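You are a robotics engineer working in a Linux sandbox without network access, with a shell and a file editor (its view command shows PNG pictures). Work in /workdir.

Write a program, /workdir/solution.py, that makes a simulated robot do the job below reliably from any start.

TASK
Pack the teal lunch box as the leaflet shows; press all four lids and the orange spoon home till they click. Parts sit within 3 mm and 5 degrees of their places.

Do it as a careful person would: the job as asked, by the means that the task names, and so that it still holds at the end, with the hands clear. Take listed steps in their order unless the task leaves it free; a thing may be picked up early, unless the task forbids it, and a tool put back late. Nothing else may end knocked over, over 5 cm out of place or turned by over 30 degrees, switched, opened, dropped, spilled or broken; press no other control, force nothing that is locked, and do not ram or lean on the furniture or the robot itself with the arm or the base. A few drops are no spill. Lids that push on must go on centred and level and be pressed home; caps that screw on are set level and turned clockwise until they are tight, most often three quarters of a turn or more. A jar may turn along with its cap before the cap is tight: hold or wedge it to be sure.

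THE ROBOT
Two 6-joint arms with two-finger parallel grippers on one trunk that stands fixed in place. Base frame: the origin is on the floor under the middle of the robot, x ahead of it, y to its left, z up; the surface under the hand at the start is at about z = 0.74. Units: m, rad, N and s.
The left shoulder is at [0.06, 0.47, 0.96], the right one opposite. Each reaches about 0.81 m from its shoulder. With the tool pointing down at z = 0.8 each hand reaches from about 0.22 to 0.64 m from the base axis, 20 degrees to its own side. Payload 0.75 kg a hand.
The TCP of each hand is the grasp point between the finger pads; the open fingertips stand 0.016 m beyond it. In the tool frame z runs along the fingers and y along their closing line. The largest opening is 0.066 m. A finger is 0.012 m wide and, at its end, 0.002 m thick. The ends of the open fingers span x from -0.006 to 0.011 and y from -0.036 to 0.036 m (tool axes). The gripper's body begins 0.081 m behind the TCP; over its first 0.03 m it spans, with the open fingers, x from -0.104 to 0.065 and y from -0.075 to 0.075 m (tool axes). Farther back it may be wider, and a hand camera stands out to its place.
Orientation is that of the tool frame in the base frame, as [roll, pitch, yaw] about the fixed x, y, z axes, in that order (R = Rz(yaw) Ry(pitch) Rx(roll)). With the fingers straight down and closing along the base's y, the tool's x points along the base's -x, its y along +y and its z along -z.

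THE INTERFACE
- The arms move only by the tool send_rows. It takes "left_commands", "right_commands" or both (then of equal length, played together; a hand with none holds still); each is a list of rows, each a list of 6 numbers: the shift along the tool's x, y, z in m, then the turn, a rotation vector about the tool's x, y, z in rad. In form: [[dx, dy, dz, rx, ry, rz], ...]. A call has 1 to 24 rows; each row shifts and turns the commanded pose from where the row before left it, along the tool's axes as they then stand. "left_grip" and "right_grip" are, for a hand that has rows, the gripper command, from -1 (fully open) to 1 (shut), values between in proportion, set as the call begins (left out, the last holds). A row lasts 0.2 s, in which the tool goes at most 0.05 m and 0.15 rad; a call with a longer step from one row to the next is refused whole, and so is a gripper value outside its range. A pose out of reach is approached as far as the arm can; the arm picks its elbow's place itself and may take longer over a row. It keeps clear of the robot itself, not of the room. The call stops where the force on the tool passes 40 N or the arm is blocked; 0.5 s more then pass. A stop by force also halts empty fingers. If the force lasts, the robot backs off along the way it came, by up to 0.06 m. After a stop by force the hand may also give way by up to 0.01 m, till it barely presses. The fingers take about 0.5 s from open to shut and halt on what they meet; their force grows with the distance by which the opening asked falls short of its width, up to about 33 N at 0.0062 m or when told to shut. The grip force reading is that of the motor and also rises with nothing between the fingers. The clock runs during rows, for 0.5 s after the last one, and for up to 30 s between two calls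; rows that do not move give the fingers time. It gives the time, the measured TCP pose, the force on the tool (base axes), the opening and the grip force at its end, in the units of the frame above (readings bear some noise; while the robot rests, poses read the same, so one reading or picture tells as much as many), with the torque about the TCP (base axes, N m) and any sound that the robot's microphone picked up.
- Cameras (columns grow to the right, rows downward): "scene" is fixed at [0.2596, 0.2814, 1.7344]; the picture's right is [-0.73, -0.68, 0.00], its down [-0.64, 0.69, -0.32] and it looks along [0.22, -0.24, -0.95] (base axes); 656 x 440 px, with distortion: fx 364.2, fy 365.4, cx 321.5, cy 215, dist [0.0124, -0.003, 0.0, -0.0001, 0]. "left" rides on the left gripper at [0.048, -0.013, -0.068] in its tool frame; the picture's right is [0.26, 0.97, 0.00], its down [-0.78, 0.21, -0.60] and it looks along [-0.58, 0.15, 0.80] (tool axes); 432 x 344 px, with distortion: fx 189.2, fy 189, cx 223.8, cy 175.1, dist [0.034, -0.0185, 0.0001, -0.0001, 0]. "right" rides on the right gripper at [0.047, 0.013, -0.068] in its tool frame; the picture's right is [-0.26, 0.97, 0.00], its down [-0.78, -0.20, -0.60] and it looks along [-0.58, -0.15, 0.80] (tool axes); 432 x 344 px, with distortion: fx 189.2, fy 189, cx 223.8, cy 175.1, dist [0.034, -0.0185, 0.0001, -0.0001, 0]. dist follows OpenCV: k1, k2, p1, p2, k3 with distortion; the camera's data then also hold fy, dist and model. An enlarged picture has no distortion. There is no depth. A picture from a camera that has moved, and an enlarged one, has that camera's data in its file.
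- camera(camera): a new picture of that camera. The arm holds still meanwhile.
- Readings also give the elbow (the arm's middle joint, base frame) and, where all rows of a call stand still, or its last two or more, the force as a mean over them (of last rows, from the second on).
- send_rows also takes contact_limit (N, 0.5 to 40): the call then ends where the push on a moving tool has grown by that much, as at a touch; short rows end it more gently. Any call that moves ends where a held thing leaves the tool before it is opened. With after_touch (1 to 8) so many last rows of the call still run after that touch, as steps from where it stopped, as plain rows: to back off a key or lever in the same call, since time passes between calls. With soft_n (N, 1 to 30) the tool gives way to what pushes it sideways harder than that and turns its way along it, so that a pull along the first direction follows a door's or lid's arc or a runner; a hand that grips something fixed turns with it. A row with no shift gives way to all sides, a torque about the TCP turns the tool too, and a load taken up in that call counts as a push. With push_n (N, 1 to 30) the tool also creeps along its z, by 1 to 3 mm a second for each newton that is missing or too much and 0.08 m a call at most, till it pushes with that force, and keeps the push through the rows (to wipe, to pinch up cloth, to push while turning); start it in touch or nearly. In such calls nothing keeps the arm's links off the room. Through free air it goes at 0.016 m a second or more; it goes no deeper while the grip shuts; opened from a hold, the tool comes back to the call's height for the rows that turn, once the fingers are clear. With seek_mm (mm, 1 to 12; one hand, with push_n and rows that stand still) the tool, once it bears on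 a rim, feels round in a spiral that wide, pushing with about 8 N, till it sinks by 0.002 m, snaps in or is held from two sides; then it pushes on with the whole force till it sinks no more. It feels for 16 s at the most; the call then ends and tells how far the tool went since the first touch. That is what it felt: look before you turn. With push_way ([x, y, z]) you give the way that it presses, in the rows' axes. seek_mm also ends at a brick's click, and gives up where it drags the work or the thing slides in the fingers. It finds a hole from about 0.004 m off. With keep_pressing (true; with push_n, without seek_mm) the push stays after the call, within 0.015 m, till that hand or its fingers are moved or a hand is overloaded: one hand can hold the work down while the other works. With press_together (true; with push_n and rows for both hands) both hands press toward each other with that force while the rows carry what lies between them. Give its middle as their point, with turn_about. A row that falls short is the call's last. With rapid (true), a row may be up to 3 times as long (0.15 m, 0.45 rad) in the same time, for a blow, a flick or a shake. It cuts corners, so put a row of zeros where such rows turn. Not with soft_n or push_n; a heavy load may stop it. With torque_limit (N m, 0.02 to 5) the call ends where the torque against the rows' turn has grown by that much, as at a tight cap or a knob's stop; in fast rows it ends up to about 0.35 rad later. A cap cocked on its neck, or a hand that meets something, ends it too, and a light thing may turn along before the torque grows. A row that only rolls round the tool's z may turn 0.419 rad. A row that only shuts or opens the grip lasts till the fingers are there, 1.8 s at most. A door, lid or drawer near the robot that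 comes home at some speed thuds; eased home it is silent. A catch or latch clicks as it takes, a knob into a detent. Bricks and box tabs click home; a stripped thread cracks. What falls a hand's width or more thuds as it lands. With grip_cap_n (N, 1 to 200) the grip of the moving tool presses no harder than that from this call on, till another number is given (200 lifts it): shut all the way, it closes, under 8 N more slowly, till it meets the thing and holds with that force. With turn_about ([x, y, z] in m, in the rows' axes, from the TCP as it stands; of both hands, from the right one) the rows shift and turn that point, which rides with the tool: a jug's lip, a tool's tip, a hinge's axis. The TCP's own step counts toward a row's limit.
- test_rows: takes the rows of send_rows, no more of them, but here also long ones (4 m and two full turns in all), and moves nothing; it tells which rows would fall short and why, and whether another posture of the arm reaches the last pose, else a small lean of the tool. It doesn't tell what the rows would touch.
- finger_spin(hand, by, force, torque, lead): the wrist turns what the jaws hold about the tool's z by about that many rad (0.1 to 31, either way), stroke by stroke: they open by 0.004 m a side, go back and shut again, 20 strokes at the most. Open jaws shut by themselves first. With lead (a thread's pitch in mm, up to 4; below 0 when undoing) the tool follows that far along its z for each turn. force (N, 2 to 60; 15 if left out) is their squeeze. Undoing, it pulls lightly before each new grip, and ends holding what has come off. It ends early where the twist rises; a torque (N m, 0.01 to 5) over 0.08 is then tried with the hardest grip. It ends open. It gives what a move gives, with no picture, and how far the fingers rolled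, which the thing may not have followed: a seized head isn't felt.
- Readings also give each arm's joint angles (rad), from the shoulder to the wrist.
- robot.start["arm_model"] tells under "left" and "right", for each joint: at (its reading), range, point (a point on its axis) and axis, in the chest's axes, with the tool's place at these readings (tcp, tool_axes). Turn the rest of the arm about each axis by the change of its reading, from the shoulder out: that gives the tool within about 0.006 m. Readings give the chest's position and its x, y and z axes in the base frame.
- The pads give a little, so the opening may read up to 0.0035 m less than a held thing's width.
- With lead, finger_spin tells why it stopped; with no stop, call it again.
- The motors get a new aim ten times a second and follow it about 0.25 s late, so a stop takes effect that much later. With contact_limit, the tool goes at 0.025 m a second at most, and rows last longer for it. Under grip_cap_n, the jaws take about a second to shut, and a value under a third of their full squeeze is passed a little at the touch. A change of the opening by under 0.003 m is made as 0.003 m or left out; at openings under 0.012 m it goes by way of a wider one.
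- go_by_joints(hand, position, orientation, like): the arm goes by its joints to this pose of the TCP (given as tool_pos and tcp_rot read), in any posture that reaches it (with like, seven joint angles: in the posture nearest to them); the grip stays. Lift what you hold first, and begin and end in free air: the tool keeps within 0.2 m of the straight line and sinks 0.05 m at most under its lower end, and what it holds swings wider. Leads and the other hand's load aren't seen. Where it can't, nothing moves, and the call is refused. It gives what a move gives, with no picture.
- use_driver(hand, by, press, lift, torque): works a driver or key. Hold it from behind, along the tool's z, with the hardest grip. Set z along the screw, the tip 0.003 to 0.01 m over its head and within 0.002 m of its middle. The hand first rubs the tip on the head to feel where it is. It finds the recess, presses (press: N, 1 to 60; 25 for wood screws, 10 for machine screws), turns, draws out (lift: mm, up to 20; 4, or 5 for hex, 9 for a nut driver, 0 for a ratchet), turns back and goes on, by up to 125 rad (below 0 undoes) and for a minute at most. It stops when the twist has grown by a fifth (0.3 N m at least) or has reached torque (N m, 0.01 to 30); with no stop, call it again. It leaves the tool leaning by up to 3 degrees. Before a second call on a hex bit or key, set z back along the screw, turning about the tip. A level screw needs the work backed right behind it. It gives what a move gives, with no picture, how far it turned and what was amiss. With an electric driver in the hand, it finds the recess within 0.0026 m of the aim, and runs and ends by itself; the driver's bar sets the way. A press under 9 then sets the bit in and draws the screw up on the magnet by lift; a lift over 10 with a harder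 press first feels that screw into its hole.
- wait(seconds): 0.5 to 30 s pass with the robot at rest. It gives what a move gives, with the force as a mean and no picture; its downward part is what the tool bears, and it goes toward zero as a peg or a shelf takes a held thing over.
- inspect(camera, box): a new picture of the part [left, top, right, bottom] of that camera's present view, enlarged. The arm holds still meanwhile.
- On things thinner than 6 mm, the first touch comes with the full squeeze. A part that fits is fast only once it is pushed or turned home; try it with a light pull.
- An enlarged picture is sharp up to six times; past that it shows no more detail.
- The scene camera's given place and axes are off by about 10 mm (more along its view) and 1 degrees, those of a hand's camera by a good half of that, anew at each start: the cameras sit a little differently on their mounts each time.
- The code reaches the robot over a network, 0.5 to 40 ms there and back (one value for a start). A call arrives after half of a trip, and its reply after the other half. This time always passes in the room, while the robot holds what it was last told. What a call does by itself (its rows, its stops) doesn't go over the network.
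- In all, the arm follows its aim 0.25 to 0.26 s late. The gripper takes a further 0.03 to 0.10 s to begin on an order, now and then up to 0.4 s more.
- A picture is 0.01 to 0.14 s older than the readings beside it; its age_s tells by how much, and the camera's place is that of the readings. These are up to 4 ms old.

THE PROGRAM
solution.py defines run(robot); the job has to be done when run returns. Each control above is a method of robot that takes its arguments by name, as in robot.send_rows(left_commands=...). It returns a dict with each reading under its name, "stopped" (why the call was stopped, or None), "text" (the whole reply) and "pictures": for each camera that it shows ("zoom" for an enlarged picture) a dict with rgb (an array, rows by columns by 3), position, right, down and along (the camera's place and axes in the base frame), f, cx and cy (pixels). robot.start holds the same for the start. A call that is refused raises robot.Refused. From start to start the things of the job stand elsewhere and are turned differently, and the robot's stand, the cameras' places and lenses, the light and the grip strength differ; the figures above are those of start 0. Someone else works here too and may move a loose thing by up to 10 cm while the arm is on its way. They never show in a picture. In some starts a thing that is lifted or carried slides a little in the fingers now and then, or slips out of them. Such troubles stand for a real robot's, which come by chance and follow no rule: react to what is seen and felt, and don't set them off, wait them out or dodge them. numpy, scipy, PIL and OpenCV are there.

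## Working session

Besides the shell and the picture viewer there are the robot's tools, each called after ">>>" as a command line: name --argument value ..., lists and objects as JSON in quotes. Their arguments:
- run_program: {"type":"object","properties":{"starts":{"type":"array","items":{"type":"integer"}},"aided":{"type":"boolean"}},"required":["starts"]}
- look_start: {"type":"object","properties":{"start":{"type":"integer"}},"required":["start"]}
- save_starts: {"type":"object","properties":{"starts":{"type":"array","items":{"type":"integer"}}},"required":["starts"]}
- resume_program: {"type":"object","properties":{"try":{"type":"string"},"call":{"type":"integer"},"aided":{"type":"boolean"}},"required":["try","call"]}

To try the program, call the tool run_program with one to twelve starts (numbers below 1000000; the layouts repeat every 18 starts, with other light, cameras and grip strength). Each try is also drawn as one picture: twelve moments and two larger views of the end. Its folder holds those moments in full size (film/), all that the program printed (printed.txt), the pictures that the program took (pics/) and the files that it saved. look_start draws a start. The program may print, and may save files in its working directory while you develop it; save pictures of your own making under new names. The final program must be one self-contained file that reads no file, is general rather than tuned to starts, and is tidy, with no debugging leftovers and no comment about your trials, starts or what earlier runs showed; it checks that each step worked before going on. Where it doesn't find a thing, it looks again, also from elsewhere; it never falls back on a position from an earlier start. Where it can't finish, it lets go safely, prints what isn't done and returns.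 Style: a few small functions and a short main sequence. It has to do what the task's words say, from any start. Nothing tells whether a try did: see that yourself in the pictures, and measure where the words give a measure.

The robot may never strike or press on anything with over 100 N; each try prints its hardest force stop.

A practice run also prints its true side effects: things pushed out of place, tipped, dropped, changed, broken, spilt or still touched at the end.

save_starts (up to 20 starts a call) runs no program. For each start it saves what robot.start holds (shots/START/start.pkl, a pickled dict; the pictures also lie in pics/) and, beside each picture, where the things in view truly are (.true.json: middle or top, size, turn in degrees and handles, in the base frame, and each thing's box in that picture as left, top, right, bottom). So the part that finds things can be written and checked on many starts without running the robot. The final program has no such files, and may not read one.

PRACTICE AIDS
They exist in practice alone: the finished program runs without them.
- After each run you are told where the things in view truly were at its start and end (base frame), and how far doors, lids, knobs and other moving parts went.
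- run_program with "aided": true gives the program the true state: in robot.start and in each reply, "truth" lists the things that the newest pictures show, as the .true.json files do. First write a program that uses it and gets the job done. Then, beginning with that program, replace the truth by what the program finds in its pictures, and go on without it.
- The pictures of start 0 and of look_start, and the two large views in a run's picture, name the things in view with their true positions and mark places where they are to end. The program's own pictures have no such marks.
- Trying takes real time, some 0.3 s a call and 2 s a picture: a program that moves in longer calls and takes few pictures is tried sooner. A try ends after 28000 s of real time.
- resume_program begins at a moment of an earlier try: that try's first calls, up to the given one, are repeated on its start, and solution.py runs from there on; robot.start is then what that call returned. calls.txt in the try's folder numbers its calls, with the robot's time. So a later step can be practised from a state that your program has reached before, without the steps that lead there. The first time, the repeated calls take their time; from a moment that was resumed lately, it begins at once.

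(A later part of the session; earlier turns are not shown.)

```bash
cd /workdir; cat src/30_vision.py src/40_arm.py
```

```text
# ---------------------------------------------------------------- fitting shapes to pictures

HUES = {  # each colour's range, as a stretch in the plane of warmth and greenness
    "green": (0.2 + 0.55j, 0.95 + 0.68j), "red": (0.85 - 0.28j, 2.1 - 0.4j), "yellow": (1.35 + 0.45j, 2.6 + 0.95j),
    "orange": (1.35 + 0.14j, 2.6 + 0.3j), "wood": (0.6 + 0.08j, 1.1 + 0.15j), "foil": (0.02j, 0.3 + 0.05j),
}
FOIL_GRAIN = 2 * MM  # how ragged the edge of crumpled foil looks
DETAILS = "any", "lit"  # the colours of faint edges, which are looked for only once the rest fits
CHANCE = np.random.default_rng(0)

Outline = namedtuple("Outline", "body piece points normals grain")


def likeness(rgb, colour):
    """A measure that is higher by one or more on a thing of this colour than beside it."""
    red, green, blue = np.moveaxis(np.log(rgb + 8), -1, 0)
    if colour in ("bright", "lit"):
        return 8 * green
    if colour == "dark":
        return -3 * np.maximum(red, np.maximum(green, blue))
    if colour == "teal":
        return 4.5 * np.minimum(green - red, 0.6)
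    if colour == "blue":
        return 5 * np.minimum(blue - green, 0.4)
    if colour == "cream":
        return 2.5 * red + 5 * np.minimum(red - blue, 0.45)
    start, end = HUES[colour]
    hue = red - blue + 1j * (green - (red + blue) / 2) - start
    return -2 * np.log(np.abs(hue - (hue / (end - start)).real.clip(0, 1) * (end - start)) + 0.15)


class Picture:
    """An undistorted picture and the frame of the camera that took it."""

    def __init__(self, data, camera):
        self.rgb = cv2.GaussianBlur(data["rgb"].astype(np.float32), (0, 0), 0.7)
        self.f, self.centre, self.camera = data["f"], np.array([data["cx"], data["cy"]]), camera
        self.size = np.array(self.rgb.shape[1::-1])
        self.maps = {}

    def project(self, points):
        local = apply(inv(self.camera.pose), points)
        depth = np.maximum(local[..., 2], 5 * MM)
        return local[..., :2] / depth[..., None] * self.f + self.centre, depth

    def contains(self, pixels):
        return ((pixels > 3) & (pixels < self.size - 4)).all(-1)

    def likeness(self, colour, x, y):
        if colour not in self.maps:
            self.maps[colour] = likeness(self.rgb, colour).astype(np.float32).ravel()
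        column, row = (np.clip(value + 0.5, 0, size - 1).astype(np.int32) for value, size in zip((x, y), self.size))
        return self.maps[colour].take(row * self.size[0] + column)


def outline(picture, body, piece, spacing):
    """Points along a piece's outline, in the body's frame, with their outward normals in the picture."""
    place = body.pose
    points = piece.cut(apply(inv(picture.camera.pose) @ place, piece.points)[:, 2] - 25 * MM)
    if len(points) < 3:
        return Outline(body, piece, points[:0], points[:0, :2], 1)
    pixels, depth = picture.project(apply(place, points))
    first = piece.corners(pixels)
    second = np.roll(first, -1)
    steps = pixels[second] - pixels[first]
    lengths = norm(steps, axis=1).clip(1e-9, 3000)
    lengths *= np.sqrt(50 / lengths).clip(0.5, 1)  # a long edge tells little more than a short one
    ends = np.cumsum(lengths)
    along = np.arange(spacing / 2, ends[-1], spacing)
    side = np.searchsorted(ends, along)
    a, b, share = first[side], second[side], 1 - (ends[side] - along) / lengths[side]
    share = (share * depth[a] / (share * depth[a] + (1 - share) * depth[b]))[:, None]
    normals = steps[side][:, ::-1] * (1, -1) / norm(steps[side], axis=1)[:, None]
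    grain = max(1, FOIL_GRAIN * picture.f / depth.mean()) if piece.colour == "foil" else 1
    samples = (1 - share) * points[a] + share * points[b]
    keep = samples[:, 2] > piece.floor
    if piece.colour in ("bright", "lit"):  # a top is brighter than its wall where that is in sight, and elsewhere may be lit
        rays, ways = samples - apply(inv(place), picture.camera.pose[:3, 3]), points[b] - points[a]
        keep = (np.cross(ways, rays)[:, 2] < -0.1 * norm(ways, axis=1) * norm(rays, axis=1)) == (piece.colour == "bright")
    return Outline(body, piece, samples[keep], normals[keep], grain)


def trace(picture, bodies, scene, fine=False, spacing=5, crop=True):
    """The outlines of bodies, as far as the scene leaves them in sight."""
    lines = [outline(picture, body, piece, spacing) for body in bodies for piece in body.pieces
             if piece.colour and (fine or piece.colour not in DETAILS)]
    world = np.vstack([np.zeros((0, 3))] + [apply(line.body.pose, line.points) for line in lines])
    seen = picture.contains(picture.project(world)[0]) | (not crop)
    owners = np.array([id(line.body) for line in lines for _ in line.points])
    for body in scene:
        back = inv(body.pose)
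        eye, local = apply(back, picture.camera.pose[:3, 3]), apply(back, world)
        for piece in body.pieces:
            if piece.planes is not None:
                seen[seen] = ~piece.hides(eye, local[seen], owners[seen] != id(body))
    keeps = np.split(seen, np.cumsum([len(line.points) for line in lines]))
    return [line._replace(points=line.points[keep], normals=line.normals[keep]) for line, keep in zip(lines, keeps) if keep.any()]


def contrast(picture, lines, shifts, margin, count):
    """For each shift of the lines, the share of about count of their points that lie within margin of a fitting edge."""
    back = inv(picture.camera.pose)
    every = max(1, sum(len(line.points) for line in lines) // count)
    total, used, first = np.zeros(len(shifts)), 0, 0
    for line in lines:
        points, normals = line.points[first::every], line.normals[first::every].astype(np.float32)
        first = (first - len(line.points)) % every
        local = apply(back @ line.body.pose, points).astype(np.float32)
        x, y, z = (a[:, None] + b for a, b in zip((shifts @ back[:3, :3].T).astype(np.float32).T, local.T))
        scale = np.float32(picture.f) / np.maximum(z, 0.02)
        x, y = x * scale + np.float32(picture.centre[0]), y * scale + np.float32(picture.centre[1])
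        dx, dy = normals.T * np.float32(margin * line.grain)
        inside, outside = (picture.likeness(line.piece.colour, x + k * dx, y + k * dy) for k in (-1, 1))
        total, used = total + np.clip(inside - outside, -0.3, 1).sum(1), used + len(points)
    return total / max(used, 1)


def best_shifts(sights, shifts, margin, usual=np.inf):
    """The shifts that lay lines best on pictures, with their scores, best first. A sight is a picture, lines and a sign."""
    def score(width, count):
        sizes = [np.sqrt(sum(len(line.points) for line in lines)) for _, lines, _ in sights]
        return sum(size * contrast(picture, lines, sign * shifts, width, count + 2 * len(lines))
                   for size, (picture, lines, sign) in zip(sizes, sights)) / max(sum(sizes), 1) - 0.03 * (norm(shifts, axis=1) / usual) ** 2
    shifts = shifts[np.argsort(-score(margin, 12))[:60 + len(shifts) // 30]]
    scores = (score(margin, 130) + 0.3 * score(margin / 2, 130)) / 1.3
    order = np.argsort(-scores)
    return shifts[order], scores[order]


def find_edges(picture, line, reach):
    """For each point of a line, how many pixels outside it the three likeliest edges lie, and how clear they are (0 to 1)."""
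    pixels, normals = picture.project(apply(line.body.pose, line.points))[0], line.normals * line.grain
    steps = np.arange(-reach - 3.5, reach + 3.6, 0.5)
    ray = pixels[:, None] + steps[:, None] * normals[:, None]
    profile = sum(cv2.remap(picture.rgb, (ray + aside * normals[:, None, ::-1] * (1, -1)).astype(np.float32), None,
                            cv2.INTER_LINEAR, borderMode=cv2.BORDER_REPLICATE) for aside in (-1.5, 0, 1.5)) / 3
    slope = norm(profile[:, 8:-4] - profile[:, 4:-8], axis=2) / (profile[:, 6:-6].max(2) + 40)
    fall = np.ones_like(slope)
    if line.piece.colour != "any":
        like = likeness(profile, line.piece.colour)
        fall = np.clip(like[:, 2:-10] - like[:, 10:-2], 0, 1)
        if line.piece.colour == "foil":
            slope = np.maximum(like[:, 4:-8] - like[:, 8:-4], 0) / 6
    low, top, high, fall = slope[:, :-2], slope[:, 1:-1], slope[:, 2:], fall[:, 1:-1]
    clarity = np.minimum(top / 0.1, 1) * np.clip(2 * fall - 0.3, 0, 1)
    clarity *= (top >= low) & (top > high) & (clarity > 0.3)
    shifts = steps[7:-7] + 0.25 * np.clip((high - low) / np.maximum(2 * top - low - high, 1e-6), -1, 1)
    best = np.argsort(-clarity * np.sqrt(top) * np.exp(-0.5 * (steps[7:-7] / reach) ** 2))[:, :3]
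    return np.take_along_axis(shifts, best, 1), np.take_along_axis(clarity, best, 1)


def sensitivity(picture, line):
    """By how many pixels a line's points move outward as they shift and turn about the origin."""
    world, normals = apply(line.body.pose, line.points), line.normals / line.grain
    pixels, depth = picture.project(world)
    slope = np.c_[normals * picture.f, -((pixels - picture.centre) * normals).sum(1)] / depth[:, None]
    slope = slope @ picture.camera.pose[:3, :3].T
    return np.c_[slope, np.cross(world, slope)]


def lever(frame):
    """The shift and turn about the origin that a small step of a frame amounts to."""
    axes = frame.parent.pose[:3, :3] if frame.parent else np.eye(3)
    return np.block([[axes, np.cross(frame.pose[:3, 3], axes, axis=0)], [np.zeros((3, 3)), axes]])


@dataclass
class Match:
    """How an outline agrees with pictures: the hits among the count of its main points, and the same with its details."""
    hits: int = 0
    count: int = 0
    all_hits: int = 0
    all_count: int = 0

    def __add__(self, other):
        return Match(*np.add(astuple(self), astuple(other)))

    @property
    def share(self):
        return max(self.hits / (self.count + 4), 0.9 * self.all_hits / (self.all_count + 4))

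    @property
    def merit(self):
        return 1.5 * self.all_hits - 0.5 * self.all_count


def total(matches, bodies):
    return sum((matches[body] for body in bodies if body in matches), Match())


class Guess:
    """Frames that may be moved, each with how far off its present pose may be. Steps count in these spreads."""

    def __init__(self, spreads):
        self.frames, self.spreads = list(spreads), np.array(list(spreads.values()))
        self.poses = self.present()

    def offsets(self):
        steps = [offset(first, frame.local) for first, frame in zip(self.poses, self.frames)]
        return (steps / np.maximum(self.spreads, 1e-9) * (self.spreads > 0)).ravel()

    def slopes(self, sights):
        """By how many pixels the points of lines in pictures move outward with each step."""
        levers = [lever(frame) * spreads for frame, spreads in zip(self.frames, self.spreads)]
        return np.vstack([sensitivity(picture, line) @ np.hstack([
            ((frame in line.body.chain()) - (frame in picture.camera.chain())) * matrix
            for frame, matrix in zip(self.frames, levers)]) for picture, line in sights])

    def move(self, steps):
        for frame, step in zip(self.frames, steps.reshape(-1, 6) * self.spreads):
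            frame.local = moved(frame.local, step)

    def present(self):
        return [frame.local for frame in self.frames]

    def restore(self, poses):
        for frame, local in zip(self.frames, poses):
            frame.local = local

    def undo(self):
        self.restore(self.poses)


def surprise(offsets):
    """How many points on edges it takes to make such offsets believable. Large ones do happen, as when a thing slips."""
    return 8 * np.log1p(offsets ** 2 / 4).sum(-1)


def settle(slopes, edges, clarity, offsets, trials, scales):
    """Draws each trial step toward the edges that are near it. Gives the best one, and its stiffness."""
    for scale in scales:
        misses = edges - (trials @ slopes.T)[..., None]
        weights = clarity / (1 + (misses / scale) ** 2) ** 2 / max(1, scale) ** 2
        weights *= weights == weights.max(-1, keepdims=True)
        springs = 1.5 / (1 + (offsets + trials) ** 2 / 4)
        stiffness = (slopes.T * weights.sum(-1)[:, None]) @ slopes + springs[:, None] * np.eye(len(offsets))
        pull = (weights * misses).sum(-1) @ slopes - springs * (offsets + trials)
        trials = trials + np.linalg.solve(stiffness, pull[..., None])[..., 0]
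    gains = (clarity / (1 + (edges - (trials @ slopes.T)[..., None]) ** 2)).max(-1).sum(-1)
    best = (gains - surprise(offsets + trials)).argmax()
    return trials[best], stiffness[best]


def search(slopes, edges, clarity, offsets, scales, leaps):
    """The step that lays most points on edges. In a leap, points that lie on none are tried on those around them."""
    step, stiffness = settle(slopes, edges, clarity, offsets, np.zeros((1, len(offsets))), scales)
    for _ in range(leaps):
        misses = edges - (slopes @ step)[:, None]
        ways = np.linalg.solve(stiffness, slopes.T).T
        play = (ways * slopes).sum(1, keepdims=True) + 0.001
        odds = np.cumsum(clarity * np.sqrt(play.clip(max=4)) * ((np.abs(misses) < 1.3) * clarity == 0).all(1, keepdims=True))
        rows, which = np.unravel_index(np.searchsorted(odds, odds[-1] * CHANCE.random(24)), edges.shape)
        ways = ways[rows] / play[rows] * misses[rows, which, None]
        step, stiffness = settle(slopes, edges, clarity, offsets, step + np.vstack([0 * step, ways]), (3, 2, 1.4, 1))
    return step


def fit(pictures, bodies, scene, guess, rounds=((6, 0), (4, 0), (2, 0), (2, 0))):
    """Moves the frames of a guess till the bodies fit the pictures, and tells how well each body then matches.

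    Each round has a reach in pixels and a number of leaps.
    """
    matches = {body: Match() for body in bodies}
    for reach, leaps in rounds:
        sights = [(picture, line) for picture in pictures for line in trace(picture, bodies, scene, fine=reach <= 10)]
        if not sights:
            return matches
        edges, clarity = map(np.vstack, zip(*(find_edges(*sight, reach) for sight in sights)))
        slopes, offsets = guess.slopes(sights), guess.offsets()
        step, used = -offsets, slopes.any(0)
        step[used] = search(slopes[:, used], edges, clarity, offsets[used], min(reach, 8) * np.array([0.6, 0.4, 0.3]), leaps)
        guess.move(step)
    hits = ((np.abs(edges - (slopes @ step)[:, None]) < 1.3) & (clarity > 0)).any(1)
    for (_, line), good in zip(sights, np.split(hits, np.cumsum([len(line.points) for _, line in sights]))):
        main = line.piece.colour not in DETAILS
        matches[line.body] += Match(main * good.sum(), main * len(good), good.sum(), len(good))
    return matches


# ---------------------------------------------------------------- arms and hands

FAST, GENTLE, SLOW = 0.2, 0.06, 0.025  # m/s
TIP = np.array([3.8, 0, 16]) * MM  # the point between the fingertips
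WIDE_OPEN = 65.9 * MM
ARM_JOINTS = np.array([1, 1, 1, 0, 0, 0])
WRIST_BAND = 0.009  # the wrist moves in jerks of about this size


class Arm:
    """Kinematics of one arm, and moves that allow for the sag and the friction of its joints. Poses are as read."""
< truncated lines 293-334 >
...    upper, fore = (np.arccos(min((a * a + distance ** 2 - b * b) / (2 * a * distance), 1))
                       for a, b in ((self.upper, self.fore), (self.fore, self.upper)))
        m = (about_z(heading) @ about_y(slope + fore)).T @ tool[:3, :3]
        return np.array([self.sign * heading, slope - upper - self.bend, upper + fore + self.bend,
                         self.sign * np.arctan2(m[1, 2], m[0, 2]), np.arccos(min(m[2, 2], 1)),
                         self.sign * np.arctan2(m[2, 1], -m[2, 0])])

    def slack(self, q):
        """How far the joints stay from their ends, from a stretched arm and from a straight wrist."""
        return min((q - self.limits[0]).min(), (self.limits[1] - q).min(), (q[2] - self.bend - 0.12) / 2, q[4] - 0.15)

    def nearest(self, tool):
        """Joint angles for a tool pose that is drawn toward the shoulder as far as it is out of reach."""
        inward = (self.shoulder - tool[:3, 3]) * (1, 1, 0)
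        for share in np.arange(0, 0.3, 0.002):
            q = self.solve(pose(share * inward) @ tool)
            if q[1] < self.limits[1, 1] - 0.015 and q[2] > self.bend + 0.14:
                break
        return q

    def way(self, start, goal, speed):
        """Joint angles, row by row, for a straight way on which the tool turns about the vertical as its wrist allows."""
        shift, change = goal[:3, 3] - start[:3, 3], goal[:3, :3] @ start[:3, :3].T
        short = yaw_of(change)
        tilt, ways = Rotation.from_matrix(about_z(-short) @ change).as_rotvec(), []
        for spin in (short, short - np.copysign(2 * np.pi, short))[:1 + (abs(short) > 0.05)]:
            count = int(max(norm(shift), 0.3 * (abs(spin) + norm(tilt))) / (0.2 * speed)) + 1
            steps = np.r_[0.5, np.ones(count - 1), 0.5] if speed > SLOW else np.ones(count)
            ways.append([self.nearest(pose(start[:3, 3] + s * shift, about_z(s * spin) @ turn(s * tilt) @ start[:3, :3]))
                         for s in np.cumsum(steps) / count])
        return min(ways, key=lambda way: np.abs(np.diff([self.solve(start)] + way, axis=0)).sum())

    def send(self, aims, **options):
        """Commands these joint angles, row by row."""
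        rows = []
        for aim in aims:
            step = offset(self.command, self.forward(np.clip(aim, self.limits[0] + 0.004, self.limits[1] - 0.004)))
            parts = int(max(norm(step[:3]) / 0.049, norm(step[3:]) / 0.148)) + 1
            for _ in range(parts):
                rows.append((step.reshape(2, 3) @ self.command[:3, :3] / parts).ravel().tolist())
                self.command = moved(self.command, step / parts)
        for first in range(0, len(rows), 24):
            reply = self.robot.send_rows(**{self.side + "_commands": rows[first:first + 24]}, **options)
            self.note(reply)
            self.clicks += any(sound in str(reply.get("heard")) for sound in ("snap", "click"))
            if reply["stopped"]:
                self.command = self.read
                raise Trouble(f"the {self.side} arm was stopped: {reply['stopped']}")

    def aims(self, way):
        """Aims that lead each joint along a way by what it needs when it turns in that sense; and the last senses."""
        aims, last, sense = [self.solve(self.command)], self.q, np.zeros(6)
        for q in way:
            step = (q - last) * (np.abs(q - last) > 0.001)
            last, sense = last + step, np.where(step != 0, np.sign(step), sense)
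            aims.append(np.where(sense != 0, q + np.where(sense > 0, self.lead[1], self.lead[0]), aims[-1]))
        return aims[1:], sense

    def steady(self, way, spot, wrist, band):
        """The way of a spot on the tool, with a wrist that keeps its angles while they are within band of the right ones."""
        slopes, steadied = self.jacobian(way[-1], spot)[:3], []
        for q in way:
            wrist = np.clip(wrist, q[3:] - band, q[3:] + band)
            steadied.append(np.r_[q[:3] + np.linalg.solve(slopes[:, :3], slopes[:, 3:] @ (q[3:] - wrist)), wrist])
        return np.array(steadied)

    def swoop(self, top, goal, spot):
        """Comes down from top to goal with a still wrist, and learns the leads of the other joints from how it ends."""
        descent = [self.nearest(top)] + self.way(top, goal, SLOW)
        for _ in range(3):
            wrong = np.abs(descent[-1] - self.q)[3:] > WRIST_BAND
            if wrong.any() or norm(offset(self.read, top)[:2]) > 4 * MM:
                way = self.way(self.read, top, GENTLE)
                way.append(self.steady(descent[:1], spot, np.where(wrong, descent[-1][3:], self.q[3:]), np.inf)[0])
                self.follow(np.vstack([self.steady(way[:-1], spot, self.q[3:], 0.06), way[-1]]), learn=np.r_[0, 0, 0, wrong])
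        ascent, descent = (self.steady(way, spot, self.q[3:], np.inf) for way in (self.way(self.read, top, GENTLE), descent))
        way = np.vstack([ascent, descent[[0, 0, 0]], descent])
        if abs(descent[-1, 0] - self.q[0]) < 0.0006:
            way[:, 0] = self.q[0]
        else:
            way[len(ascent):, 0] = descent[-1, 0]
            way[len(ascent):len(ascent) + 3, 0] -= (0.014, 0.014, 0.007)
        self.follow(way, learn=ARM_JOINTS)

    def follow(self, way, learn=0):
        """Goes along a way. The joints to learn adapt their leads to how they end."""
        aims, sense = self.aims(way)
        self.send(aims + aims[-1:])
        self.lead += 0.7 * learn * np.clip(way[-1] - self.q, -0.012, 0.012) * np.array([sense < 0, sense > 0])

    def relax(self):
        """Takes all strain off the tool where it stands."""
        self.send([self.q + self.lead.mean(0)] * 2)

    def press(self, force, spot):
        """Presses down with a spot on the tool, harder and harder, till something clicks or gives way."""
        lag = -self.jacobian(self.q, spot)[2] / self.STIFFNESS
        start, clicks, height = self.q + self.lead.mean(0), self.clicks, apply(self.read, spot)[2]
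        try:
            for newtons in np.arange(4, force + 1, 4):
                self.send([start + (newtons - 2) * lag, start + newtons * lag])
                if self.clicks > clicks or apply(self.read, spot)[2] < height - 18 * MM:
                    break
        except Trouble:
            pass  # the robot's own limit on force has ended the push
        self.relax()


class Eye:
    """A camera on a tool, whose pose in the map is in some doubt, from 0 to 1."""

    def mount(self, robot, side, tool):
        self.robot, self.side, self.lens, self.load = robot, side, robot.start["pictures"][side], None
        axes = Rotation.from_matrix(np.transpose([self.lens[key] for key in ("right", "down", "along")])).as_matrix()
        place = pose(self.lens["position"], axes)
        self.tool = tool or Frame(place)
        self.camera = Frame(inv(self.tool.pose) @ place, self.tool)

    def picture(self, points=None):
        """A picture of the whole view, or of the part of it that shows these points."""
        whole = Picture(self.lens, self.camera)
        size, middle = whole.size, whole.size / 2
        if points is not None:
            pixels = np.clip(whole.project(points)[0], 0, size)
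            size = size * np.clip(((np.ptp(pixels, axis=0) + 10 + 24 * self.doubt) / size).max(), 0.25, 1)
            middle = np.clip((pixels.min(0) + pixels.max(0)) / 2, size / 2, whole.size - size / 2)
        box = np.round(np.r_[middle - size / 2, middle + size / 2]).astype(int).tolist()
        return Picture(self.robot.inspect(camera=self.side, box=box)["pictures"]["zoom"], self.camera)


class Overhead(Eye):
    """The fixed camera above the table."""

    def __init__(self, robot):
        self.mount(robot, "scene", None)
        self.doubt, self.fingers = 1, []

    def spread(self):
        return spread(4, 4, 12, 0.25, 0.25, 0.8) * (0.2 + self.doubt)

    def trust(self, doubt):
        self.doubt = doubt


class Hand(Arm, Eye):
    """An arm with its gripper and camera. Poses are those of the map: the bias is what the readings lack."""

    OPENINGS = (0, 4, 15.8, 33.1, 50, 65.9), (1, 0.9, 0.5, 0, -0.5, -1)

    def __init__(self, robot, side):
        self.memories, self.tool = [(np.eye(4), np.zeros(6), 1.0)], Frame(np.eye(4))  # readings with their bias and its doubt
        self.fingers, self.palm = [Body("finger", finger_shape(way)) for way in (1, -1)], Body("palm", palm_shape())
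        self.parts = self.fingers + [self.palm]
        self.edges = [np.vstack([piece.edges(spacing) for piece in part.pieces])
                      for part, spacing in zip(self.parts, (4 * MM, 4 * MM, 12 * MM))]
        for part in self.parts:
            part.parent = self.tool
        self.forearm, self.mount_known = Body("forearm", forearm_shape()), False
        super().__init__(robot, side)
        self.mount(robot, side, self.tool)

    def note(self, reply):
        super().note(reply)
        self.bias, self.doubt = self.recall(self.read)
        self.tool.local = moved(self.read, self.bias)
        for finger, way in zip(self.fingers, (1, -1)):
            finger.local = pose((0, way * self.width / 2, 0))
        axes = about_z(self.sign * self.q[0]) @ about_y(self.q[1] + self.q[2] + np.pi)
        self.forearm.local = pose(apply(self.tool.pose, (0, 0, -self.length)), axes)

    def recall(self, tool):
        """The bias that was seen nearest to a tool pose, and the doubt in it."""
        readings, biases, doubts = map(np.array, zip(*self.memories))
        doubts += 4 * norm((readings - tool)[:, :3, 3], axis=1) + 0.5 * norm((readings - tool)[:, :3, :3], axis=(1, 2))
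        return biases[doubts.argmin()], min(doubts.min(), 1)

    def spread(self):
        """How far off the tool's pose may be."""
        return spread(8, 8, 8, 1.8, 1.8, 1.8) * (0.12 + self.doubt)

    def trust(self, doubt):
        """Takes the tool's fitted pose as true, with some doubt left. What was seen before counts for less."""
        self.bias, self.doubt = offset(self.read, self.tool.local), doubt
        self.memories = [(read, bias, max(old, 0.4, doubt) + 0.002) for read, bias, old in self.memories] + [(self.read, self.bias, doubt)]

    def reading(self, tool):
        return moved(tool, -self.recall(moved(tool, -self.bias))[0])

    def hull(self, width=None):
        """Points all over the gripper and its load, in the tool's axes."""
        half = (0, (self.width if width is None else width) / 2, 0)
        parts = [self.edges[0] + half, self.edges[1] - half, self.edges[2]]
        if self.load and width is None:
            parts += [apply(self.load.local, piece.edges(4 * MM)) for piece in self.load.pieces if piece.planes is not None]
        return np.vstack(parts)

    def strain(self, tools):
        """What it costs to take each of these tool poses: little, unless the arm is stretched or the wrist wound up."""
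        out = (tools[..., :3, 3] - self.length * tools[..., :3, 2] - self.bias[:3] - self.shoulder)[..., :2]
        distance = norm(out, axis=-1)
        roll = (out * tools[..., :2, 0]).sum(-1) / distance / norm(tools[..., :2, 0], axis=-1)
        return (np.maximum(distance - 0.535, 0) / 0.025) ** 2 + 0.3 * (1 + roll) + 40 * ((distance > 0.59) | (roll > 0.85))

    def route(self, goals, speed):
        stops = [self.read] + [self.reading(goal) for goal in goals]
        return [self.way(start, goal, speed) for start, goal in zip(stops, stops[1:])]

    def go(self, *goals, speed=GENTLE):
        self.follow(sum(self.route(goals, speed), []))

    def approach(self, top, goal, spot, play):
        """Comes down on goal the same slow way again and again, till a spot on the tool ends within play of its place."""
        for _ in range(4):
            self.swoop(self.reading(top), self.reading(goal), spot)
            if self.miss(goal, spot) < play:
                break

    def miss(self, goal, spot):
        """How far a spot on the tool lies from where it would with the tool at goal. Height counts for less."""
        return norm((apply(self.tool.pose, spot) - apply(goal, spot)) * (1, 1, 0.3))

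    def lower(self, spot, *goals):
        """Brings a spot on the tool down through the goals in short stages. Tells whether nothing held it up."""
        stages = [stage for way in self.route(goals, SLOW) for stage in np.array_split(way, (len(way) + 1) // 2)]
        way = self.steady(np.vstack(stages), spot, self.q[3:], 1.5 * WRIST_BAND)
        way[:, 0] = np.where(np.maximum.accumulate(np.abs(way[:, 0] - self.q[0])) < 0.002, self.q[0], way[:, 0])
        aims, trim = self.aims(way)[0], np.zeros(6)
        for stage in stages:
            self.send([aims.pop(0) + trim for _ in stage])
            miss = apply(self.forward(stage[-1]), spot) - apply(self.read, spot)
            if miss[2] < -5 * MM:
                return False
            trim[:3] += 0.6 * np.linalg.solve(self.jacobian(self.q, spot)[:3, :3], miss)
        return True

    def creep(self, goal, spot, play):
        """Corrects in small steps where a spot on the tool has come to."""
        for _ in range(3):
            if norm(apply(self.tool.pose, spot) - apply(goal, spot)) > play:
                self.follow(self.steady(self.route([goal], SLOW)[0], spot, self.q[3:], 2 * WRIST_BAND), learn=ARM_JOINTS)

    def holds(self, width):
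        return max(width - 5 * MM, 0.9 * MM) < self.width < width + 4 * MM

    def grip(self, width, squeeze=200):
        order = float(np.interp(width / MM, *self.OPENINGS))
        self.send([self.solve(self.command)] * (3 if squeeze > 8 else 9), grip_cap_n=squeeze, **{self.side + "_grip": order})

    def view(self, spot, distance, elevation, aside=0):
        """The tool pose from which the camera sees spot clear of the fingers, drawn toward the shoulder if need be."""
        x, y, _ = spot - self.shoulder
        eye = spot - distance * about_z(np.arctan2(y, x) + aside * DEG) @ about_y(elevation * DEG)[:, 0]
        for _ in range(30):
            x, y, z = spot - eye
            rotation = about_z(np.arctan2(y, x)) @ about_y(np.pi / 2 + np.arctan2(-z, np.hypot(x, y)) + 17 * DEG)
            tool = pose(eye - rotation @ self.camera.local[:3, 3], rotation)
            if self.slack(self.solve(self.reading(tool))) > 0.15:
                break
            eye = eye + 0.04 * (self.shoulder + (0.2, 0, 0.15) - eye)
        return tool

    def find_mount(self):
        """Finds from the empty fingers how the camera sits on the gripper."""
        picture = self.picture()
        guess, lines = Guess({self.camera: spread(5, 5, 5, 0.4, 0.4, 0.4)}), trace(picture, self.fingers, self.parts, spacing=2)
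        shifts, _ = best_shifts([(picture, lines, 1)], grid([15 * MM] * 3, 1.2 * MM), 3)
        self.camera.local = pose(-shifts[0] @ self.tool.pose[:3, :3]) @ self.camera.local
        self.mount_known = min(match.share for match in fit([picture], self.fingers, self.parts, guess).values()) > 0.55
        if not self.mount_known:
            guess.undo()
```

```bash
cd /workdir; sed -n 1,58p src/40_arm.py; cat src/50_bench.py src/60_plan.py
```

```text
# ---------------------------------------------------------------- arms and hands

FAST, GENTLE, SLOW = 0.2, 0.06, 0.025  # m/s
TIP = np.array([3.8, 0, 16]) * MM  # the point between the fingertips
WIDE_OPEN = 65.9 * MM
ARM_JOINTS = np.array([1, 1, 1, 0, 0, 0])
WRIST_BAND = 0.009  # the wrist moves in jerks of about this size


class Arm:
    """Kinematics of one arm, and moves that allow for the sag and the friction of its joints. Poses are as read."""

    STIFFNESS = np.array([43, 230, 180, 12, 60, 10])

    def __init__(self, robot, side):
        self.robot, self.side, self.sign = robot, side, 1 if side == "right" else -1
        model = robot.start["arm_model"][side]
        shoulder, elbow, wrist = np.array(model["point"])[[1, 3, 5]]
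        self.shoulder = shoulder + robot.start["chest position"]
        self.upper, self.fore, self.length = norm(elbow - shoulder), norm(wrist - elbow), norm(model["tcp"] - wrist)
        self.bend = np.arctan2(norm((elbow - shoulder)[:2]), (elbow - shoulder)[2]) - model["at"][1]
        self.limits = np.delete(model["range"], 2, axis=0).T
        self.lead = np.array([[-5, -23, -5, -5, -13, -5], [5, 4, 19, 5, -2, 5]]) * 1e-3  # of a falling and a rising joint's aim
        self.clicks = 0
        self.note(robot.start)
        self.command = self.read

    def note(self, reply):
        """Takes the joint angles from both kinds of reading."""
        joints = np.delete(reply[self.side + "_joint angles"], 2)
        tool = pose(reply[self.side + "_tool_pos"], Rotation.from_euler("xyz", reply[self.side + "_tcp_rot"]).as_matrix())
        weights = np.repeat([3, 0.6], 3)
        slopes = self.jacobian(joints) * weights[:, None]
        self.q = joints + np.linalg.solve(slopes.T @ slopes + np.eye(6), slopes.T @ (weights * offset(self.forward(joints), tool)))
        self.read, self.width = self.forward(self.q), reply[self.side + "_grip_width"]

    def forward(self, q):
        base = about_z(self.sign * q[0])
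        upper, fore = base @ about_y(q[1] + self.bend), base @ about_y(q[1] + q[2])
        tool = fore @ about_z(self.sign * q[3]) @ about_y(q[4]) @ about_z(self.sign * q[5])
        return pose(self.shoulder + self.upper * upper[:, 2] + self.fore * fore[:, 2] + self.length * tool[:, 2], tool)

    def jacobian(self, q, spot=(0, 0, 0)):
        """How a spot on the tool shifts and turns with each joint."""
        here, *near = (self.forward(q + step) @ pose(spot) for step in 1e-5 * np.eye(7, 6, -1))
        return np.array([offset(here, there) for there in near]).T / 1e-5

    def solve(self, tool):
        """Joint angles for a tool pose, with the arm stretched toward it if it is too far."""
        to_wrist = tool[:3, 3] - self.length * tool[:3, 2] - self.shoulder
        heading, distance = np.arctan2(to_wrist[1], to_wrist[0]), norm(to_wrist)
        slope = np.arctan2(norm(to_wrist[:2]), to_wrist[2])
        upper, fore = (np.arccos(min((a * a + distance ** 2 - b * b) / (2 * a * distance), 1))
                       for a, b in ((self.upper, self.fore), (self.fore, self.upper)))
        m = (about_z(heading) @ about_y(slope + fore)).T @ tool[:3, :3]
        return np.array([self.sign * heading, slope - upper - self.bend, upper + fore + self.bend,


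# ---------------------------------------------------------------- the map

PACKED, STANDING = spread(1, 1, 0, 0, 0, 0.5), spread(2.5, 2.5, 0, 0, 0, 1)
ASTRAY, ROUGH = spread(4, 4, 0, 0, 0, 3), spread(8, 8, 0, 0, 0, 5)
FIXED = np.zeros(6)
HELD, RELEASED = spread(1.5, 0.7, 1.5, 1, 2, 1), spread(2, 2, 2, 2, 2, 3)


class Relief:
    """How high the bodies, each widened by margin, stand around a spot."""

    CELL, SIZE = 0.5 * MM, 1500

    def __init__(self, bodies, middle, margin):
        self.corner, self.heights = middle[:2] - self.CELL * self.SIZE / 2, np.full((self.SIZE, self.SIZE), TABLE, np.float32)
        slices = []
        for points in (apply(body.pose, piece.points) for body in bodies for piece in body.pieces if piece.planes is not None):
            slices += [points[points[:, 2] > level - 0.6 * MM] for level in np.unique(points[:, 2].round(3))]
        for points in sorted(slices, key=lambda points: points[:, 2].min()):
            hull = cv2.convexHull(self.cells(points))
            cv2.fillConvexPoly(self.heights, hull, float(points[:, 2].min()))
            cv2.polylines(self.heights, [hull], True, float(points[:, 2].min()), max(1, round(2 * margin / self.CELL)))

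    def cells(self, points):
        return np.round((points[..., :2] - self.corner) / self.CELL).astype(np.int32)

    def at(self, points):
        cells = self.cells(points).clip(0, self.SIZE - 1)
        return self.heights[cells[..., 1], cells[..., 0]]

    def depth(self, poses, points):
        """For each pose, how far it would have to rise for all its points to be free."""
        world = apply_each(poses, points)
        return (self.at(world) - world[..., 2]).max(-1)


class Bench:
    """The two hands, and the map of the things that they have found."""

    def __init__(self, robot):
        self.hands = self.left, self.right = Hand(robot, "left"), Hand(robot, "right")
        self.overhead = Overhead(robot)
        self.box = Body("teal lunch box", box_shape(), ends=2)
        self.box.local, self.kit, self.trays = flat(0.45, 0.03, TABLE), [self.box], []

    def add(self, *details, **more):
        self.kit.append(Body(*details, **more))
        return self.kit[-1]

    def other(self, hand):
        return self.left if hand is self.right else self.right

    def things(self):
        return [thing for thing in self.kit if all(frame.found for frame in thing.chain())]

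    def family(self, thing):
        """A thing and all that it carries."""
        return [other for other in self.kit if thing in other.chain()]

    def standing(self, but=None):
        """The things that no hand holds, without one of them and what it carries."""
        return [thing for thing in self.things() if not {but, self.left.tool, self.right.tool} & set(thing.chain())]

    def scene(self):
        return self.things() + [part for hand in self.hands for part in hand.parts + [hand.forearm]]

    def align(self, eye, pictures, marks):
        """Shifts a tool's pose to where its picture of the marks, and the others' pictures of its load, roughly fit."""
        own = pictures[eye]
        sights = [(own, trace(own, marks, self.scene()), -1)]
        sights += [(other, trace(other, [eye.load], self.scene()), 1) for other in pictures.values() if eye.load and other is not own]
        depths = [own.project(apply(line.body.pose, line.points))[1] for _, lines, _ in sights for line in lines]
        if depths:
            depth, (shift, tilt) = np.median(np.concatenate(depths)), 2.4 * eye.spread()[[0, 3]]
            across, step = np.hypot(shift, tilt * depth), 3 * depth / own.f
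            shifts = grid((across, across, shift), (step, step, 0.02 * depth)) @ eye.camera.pose[:3, :3].T
            eye.tool.local = pose(best_shifts(sights, shifts, 3, across / 2.4)[0][0]) @ eye.tool.local

    def nudge(self, thing, picture):
        """Shifts a standing thing by up to a finger's width, to where it roughly fits a picture."""
        lines = trace(picture, self.family(thing), self.scene())
        if lines:
            step = max(1.5 * picture.project(thing.pose[:3, 3])[1] / picture.f, 0.8 * MM)
            shift = best_shifts([(picture, lines, 1)], grid((12 * MM, 12 * MM, 0), step), 2.5, 7 * MM)[0][0]
            thing.local = inv(thing.pose @ inv(thing.local)) @ pose(shift) @ thing.pose

    def adjust(self, pictures, focus=None, loose=(), fixed=()):
        """Fits the map and the cameras to pictures, given by eye. The loose things come with the doubt in their poses."""
        things, eyes = self.things(), sorted((eye for eye in pictures if eye not in fixed), key=lambda eye: eye.load is not None)
        marks = [thing for thing in self.standing() if not focus or focus.chain()[-1] in thing.chain()]
        loose = {**{eye.load: HELD for eye in eyes if eye.load}, **({focus: ASTRAY} if focus else {}), **dict(loose)}
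        guess = Guess({**{thing: PACKED if thing.parent else STANDING for thing in things}, **loose,
                       **{thing: FIXED for thing in things if thing in fixed}, **{eye.tool: eye.spread() for eye in eyes}})
        bodies, results = things + [finger for eye in eyes if eye.load for finger in eye.fingers], []
        for twist in (0, 1.3, -1.3):
            guess.undo()
            for eye in eyes:
                eye.tool.local = moved(eye.tool.local, twist * eye.spread() * np.r_[0, 0, 0, eye.tool.pose[:3, 2]])
                self.align(eye, pictures, marks)
                if focus and focus not in fixed and eye is eyes[0] and twist >= 0:
                    self.nudge(focus, pictures[eye])
            matches = fit(pictures.values(), bodies, self.scene(), guess, ((24, 3), (10, 2), (5, 1), (2, 0)))
            whole = total(matches, {*marks, *loose})
            results.append((total(matches, things).merit - 1.5 * surprise(guess.offsets()), whole, matches, guess.present()))
            if whole.share > 0.8:
                break
        _, whole, matches, poses = max(results, key=lambda result: result[0])
        if whole.all_hits < 12 or whole.share < 0.38:
            guess.undo()
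            return {thing: Match() for thing in things}
        guess.restore(poses)
        for thing, before in zip(things, guess.poses):
            match = total(matches, self.family(thing))
            if match.share < (0.25 if thing in loose else 0.6 + 3 / (match.count + 1)):
                thing.local = before
        for eye in eyes:
            eye.trust(np.clip(2.4 - 3.3 * whole.share, 0, 0.6))
        return matches

    def vacant(self, thing, spots):
        """Those of the spots where nothing else stands, at the height of what is there."""
        spots = np.c_[spots[:, :2], Relief(self.standing(but=thing), spots.mean(0), 5 * MM).at(spots)]
        return spots[spots[:, 2] < TABLE + 6 * MM]

    def candidates(self, thing, picture, middle, reach):
        """The few poses, upright and within reach of middle, in which a thing's outline lies best on a picture."""
        step = max(2.5 * MM, 2.2 * picture.project(middle)[1] / picture.f)
        spots = self.vacant(thing, middle[:2] + grid((reach, reach), step))
        spots, family = spots[picture.contains(picture.project(spots)[0])], self.family(thing)
        trials, chosen, before = [], [], thing.local
        for yaw in np.arange(0, thing.period / thing.ends, 1.5 * step / thing.radius) if len(spots) else ():
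            thing.local = flat(*middle, yaw)
            lines = trace(picture, [body for body in family if body is thing or body.radius > 0.1], family, spacing=3, crop=False)
            shifts, scores = best_shifts([(picture, lines, 1)], spots - middle, 2.5)
            trials += [(score, flat(*(middle + shift), yaw)) for shift, score in zip(shifts[:60], scores)]
        thing.local = before
        for score, place in sorted(trials, key=lambda trial: -trial[0])[:400]:
            if score > 0.2 and len(chosen) < 4 and all(norm((place - other)[:3, 3]) > 12 * MM for other in chosen):
                chosen.append(place)
        return [place @ at(yaw=180 * end) for place in chosen for end in range(thing.ends)]

    def choose(self, thing, pictures, places, doubt=ROUGH, least=0.55, lead=0):
        """Puts a thing into the map at that one of the places where it fits pictures best; the first has a lead.

        Gives the number of that place, from 1, or 0 if the thing has less than the least share of hits there.
        """
        results, family, before = [], self.family(thing), (thing.local, thing.found)
        thing.found = True
        for number, thing.local in enumerate(places, 1):
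            guess = Guess({thing: doubt, **{eye.tool: eye.spread() for eye in pictures}})
            match = total(fit(pictures.values(), family, self.scene(), guess), family)
            results.append((match.merit + lead * (number == 1), match.share, number, guess.present()))
            guess.undo()
        _, share, number, poses = max(results, key=lambda result: result[0], default=(0, 0, 0, ()))
        if share < least:
            thing.local, thing.found = before
            return 0
        guess.restore(poses)
        return number

    def has_slid(self, hand, pictures):
        """Tells whether a load has slid or swung between the fingers, and if so follows it in the map."""
        thing, before, axes, trials = hand.load, hand.load.local, hand.tool.pose[:3, :3], []
        shifts = grid((21 * MM, 0, 21 * MM), 1.5 * MM) @ axes.T
        for swing in range(-24, 25, 6):
            thing.local = pose(TIP) @ at(tilt=swing) @ pose(-TIP) @ before
            sights = [(picture, trace(picture, [thing], self.scene()), 1) for picture in pictures.values()]
            best, scores = best_shifts(sights, shifts, 2.5, 20 * MM)
            trials.append((scores[0] - abs(swing) / 400, pose(best[0] @ axes) @ thing.local))
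        thing.local, trials = before, sorted(trials, key=lambda trial: -trial[0])
        return self.choose(thing, pictures, [before] + [place for _, place in trials[:3]], HELD, 0.4, lead=12) > 1


# ---------------------------------------------------------------- choosing grips, and a stand for the box

UNFIT = 40  # a plan that costs this much can't be carried out


class Grips:
    """Ways to hold a thing: tool poses in its frame, by spot and lean and then by roll. Each spot is x, y, z, yaw and a cost.

    Whatever the roll with which it was taken, a flat thing ends square to the pads, and a round one may go in with any.
    """

    def __init__(self, width, spots, leans=(0, 12, 24, 35), rolls=((0, 0),), is_round=False):
        tools, costs = [], []
        for (x, y, z, yaw, cost), lean, (roll, extra) in product(spots, leans, rolls):
            rotation = about_z(yaw * DEG) @ about_x(roll * DEG) @ about_y(np.pi - lean * DEG)
            tools.append(pose(np.array([x, y, z + 4.8 * np.sin(lean * DEG)]) * MM - rotation @ TIP, rotation))
            costs.append(cost + extra + (lean / 28) ** 2)
        self.tools, self.costs = np.reshape(tools, (-1, len(rolls), 4, 4)), np.reshape(costs, (-1, len(rolls)))
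        self.held = self.tools if is_round else self.tools[:, :1]
        self.width, self.wide, self.loose = width * MM, min(max(width + 11, 20) * MM, WIDE_OPEN), max(width + 3, 13) * MM


def around(tools, thing, place):
    """Those tool poses on a thing at this place, for each of its symmetries."""
    return place @ thing.symmetries @ tools[..., None, :, :]


@dataclass(eq=False)
class Job:
    """One part to pack. Its seat is a pose on its host; the gates are poses on the way in, from the seat."""
    thing: Body
    hand: Hand
    host: Body
    seat: np.ndarray
    grips: Grips
    gates: tuple
    play: float = 1.2 * MM  # how closely the first gate has to be met
    drop: float = 1 * MM  # from how high above its seat it may be let go
    squeeze: float = 200
    stroke: float = 0  # how far it has to be pressed till it clicks
    push: float = 0  # how hard it is pressed while it is still held
    soft: bool = False  # whether nothing guides it to its seat
    covers: bool = False  # whether it hides its seat from the cameras
    origin: tuple = None  # what it was taken from, and its pose on that
    clicked: bool = False

    @property
    def place(self):
        return self.host.pose @ self.seat

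    def misfit(self):
        """How far the thing is from its seat: sideways, upward and in its tilt."""
        thing, relative = self.thing, inv(self.place) @ self.thing.pose
        x, y, z = apply(relative, thing.middle) - thing.middle
        twist = abs(wrap(yaw_of(relative), thing.period)) * thing.radius * (thing.period > np.pi / 2)
        return np.hypot(np.hypot(x, y), 0.7 * twist), z, np.arccos(min(relative[2, 2], 1))

    def seated(self):
        aside, height, tilt = self.misfit()
        return aside < (2.5 if self.soft else 4.5) * MM and height < self.stroke + 3.5 * MM and tilt < 6 * DEG

    def done(self):
        return self.clicked if self.stroke else self.thing.parent is self.host and self.seated()


def crowding(bodies, tools, hull, drop):
    """What it costs that the gripper comes close to bodies, and how far above these tool poses it has to stay."""
    middle = tools[..., :3, 3].reshape(-1, 3).mean(0)
    rise, near = (Relief(bodies, middle, margin).depth(tools, hull).clip(0) for margin in (0.7 * MM, 3.5 * MM))
    return 2 * (rise / drop) ** 2 + UNFIT * (rise > drop) + np.minimum((near - rise) / (8 * MM), 2), rise


def pick_costs(bench, job):
    tools, packed = around(job.grips.tools, job.thing, job.thing.pose), bench.box in job.thing.chain()
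    hull = job.hand.hull(job.grips.loose if packed else job.grips.wide)
    cost, rise = crowding(bench.standing(but=job.thing), tools, hull, job.drop if packed else 1.5 * MM)
    return cost + job.hand.strain(tools) + job.grips.costs[..., None], rise


def place_costs(bench, job, tools, leeway=0):
    return crowding(bench.standing(but=job.thing), tools, job.hand.hull(job.grips.loose), job.drop + leeway)


def choose_grip(bench, job):
    """The grip that serves best both to take a thing and to put it in, and how it then holds the thing."""
    grips, (taking, rises) = job.grips, pick_costs(bench, job)
    tools = around(grips.held, job.thing, job.place)
    placing = (place_costs(bench, job, tools)[0] + job.hand.strain(tools)).min(2) + 0.3 * grips.costs[:, :tools.shape[1]]
    totals = taking + placing.min(1)[:, None, None]
    best = grip, roll, symmetry = np.unravel_index(totals.argmin(), totals.shape)
    if totals[best] >= UNFIT:
        raise Trouble("no grip reaches both the thing and its place")
    job.thing.local = job.thing.local @ job.thing.symmetries[symmetry]
    return raised(grips.tools[grip, roll], rises[best]), raised(grips.held[grip, placing[grip].argmin()], rises[best])


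def choose_seat(bench, job):
    """Which way round a held thing goes in best, and how far above its seat the fingers have to let go."""
    tools = around(inv(job.thing.local), job.thing, job.place)
    cost, rise = place_costs(bench, job, tools, 3 * MM)
    cost = cost + np.minimum(job.hand.strain(tools), 3 * job.hand.strain(pose((-8 * MM, 0, 0)) @ tools))
    best = cost.argmin()
    if cost[best] >= UNFIT:
        raise BadHold("its place can't be reached as it is held")
    return job.thing.symmetries[best], rise[best]


def rehearse(bench, jobs):
    """Packs the box in thought. Gives for each job its tool poses in the box's frame, and their costs apart from the reach."""
    before, options = [(job.thing.local, job.thing.parent) for job in jobs], []
    for job in jobs:
        tools = around(job.grips.held, job.thing, job.place)
        costs = pick_costs(bench, job)[0].min((1, 2), keepdims=True) + place_costs(bench, job, tools)[0]
        options.append((inv(bench.box.pose) @ tools[costs < UNFIT], costs[costs < UNFIT]))
        job.thing.local, job.thing.parent = job.seat, job.host
    for job, (local, parent) in zip(jobs, before):
        job.thing.local, job.thing.parent = local, parent
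    return options


def free_stands(bench):
    """The poses to which the box can be slid in a straight way, its present one first."""
    box, relief = bench.box, Relief(bench.standing(but=bench.box), bench.box.pose[:3, 3], 7 * MM)
    steps = grid((0.22, 0.09, 90 * DEG), (0.012, 0.008, 6 * DEG))
    steps, rim = steps[steps[:, 0] < 0.03], Piece(block((-113, 113), (-78, 78), (2, 3))).edges(20 * MM)
    for share in (1, 0.8, 0.6, 0.4, 0.2):
        stands = np.tile(box.pose, (len(steps), 1, 1))
        stands[:, :2, 3] += share * steps[:, :2]
        stands[:, :3, :3] = Rotation.from_euler("z", share * steps[:, 2:]).as_matrix() @ box.pose[:3, :3]
        steps = steps[relief.depth(stands, rim * (0.93 + 0.07 * share, 0.93 + 0.07 * share, 1)) < 0]
    return np.array([moved(box.pose, np.array([x, y, 0, 0, 0, yaw])) for x, y, yaw in [(0, 0, 0), *steps]])


def choose_stand(bench, jobs):
    """A better stand for the box, with the hand and the grip to slide it there; None if it stands well enough."""
    box, stands = bench.box, free_stands(bench)
    totals = np.zeros(len(stands))
    for job, (tools, costs) in zip(jobs, rehearse(bench, jobs)):
        best = np.min([np.full(len(stands), UNFIT)] + [cost + job.hand.strain(stands @ tool) for tool, cost in zip(tools, costs)], 0)
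        totals += best if job is jobs[0] else 0.5 * np.minimum(best, 15)
    grips, others, slides = WALL_GRIPS.tools[:, 0], [thing for thing in bench.standing() if thing is not box], []
    costs = WALL_GRIPS.costs[:, 0] + crowding(others, box.pose @ grips, bench.left.hull(0.016), 2 * MM)[0]
    for hand in bench.hands:
        ways = costs + hand.strain(box.pose @ grips) + hand.strain(stands[:, None] @ grips)
        effort = 3 + ways.min(1) + np.abs([yaw_of(stand @ inv(box.pose)) for stand in stands])
        best = (totals + effort).argmin()
        slides.append((totals[best] + effort[best], effort[best], hand, grips[ways[best].argmin()], stands[best]))
    total, effort, *slide = min(slides, key=lambda entry: entry[0])
    return slide if total < totals[0] and effort < UNFIT else None


WALL_GRIPS = Grips(3, [(x, y, 48, yaw, 0) for x in (-75, -35, 75) for y in (-77.5, 77.5) for yaw in (0, 180)]
                   + [(x, y, 48, yaw, 0) for x in (-112.5, 112.5) for y in (-40, 48) for yaw in (90, 270)])
```

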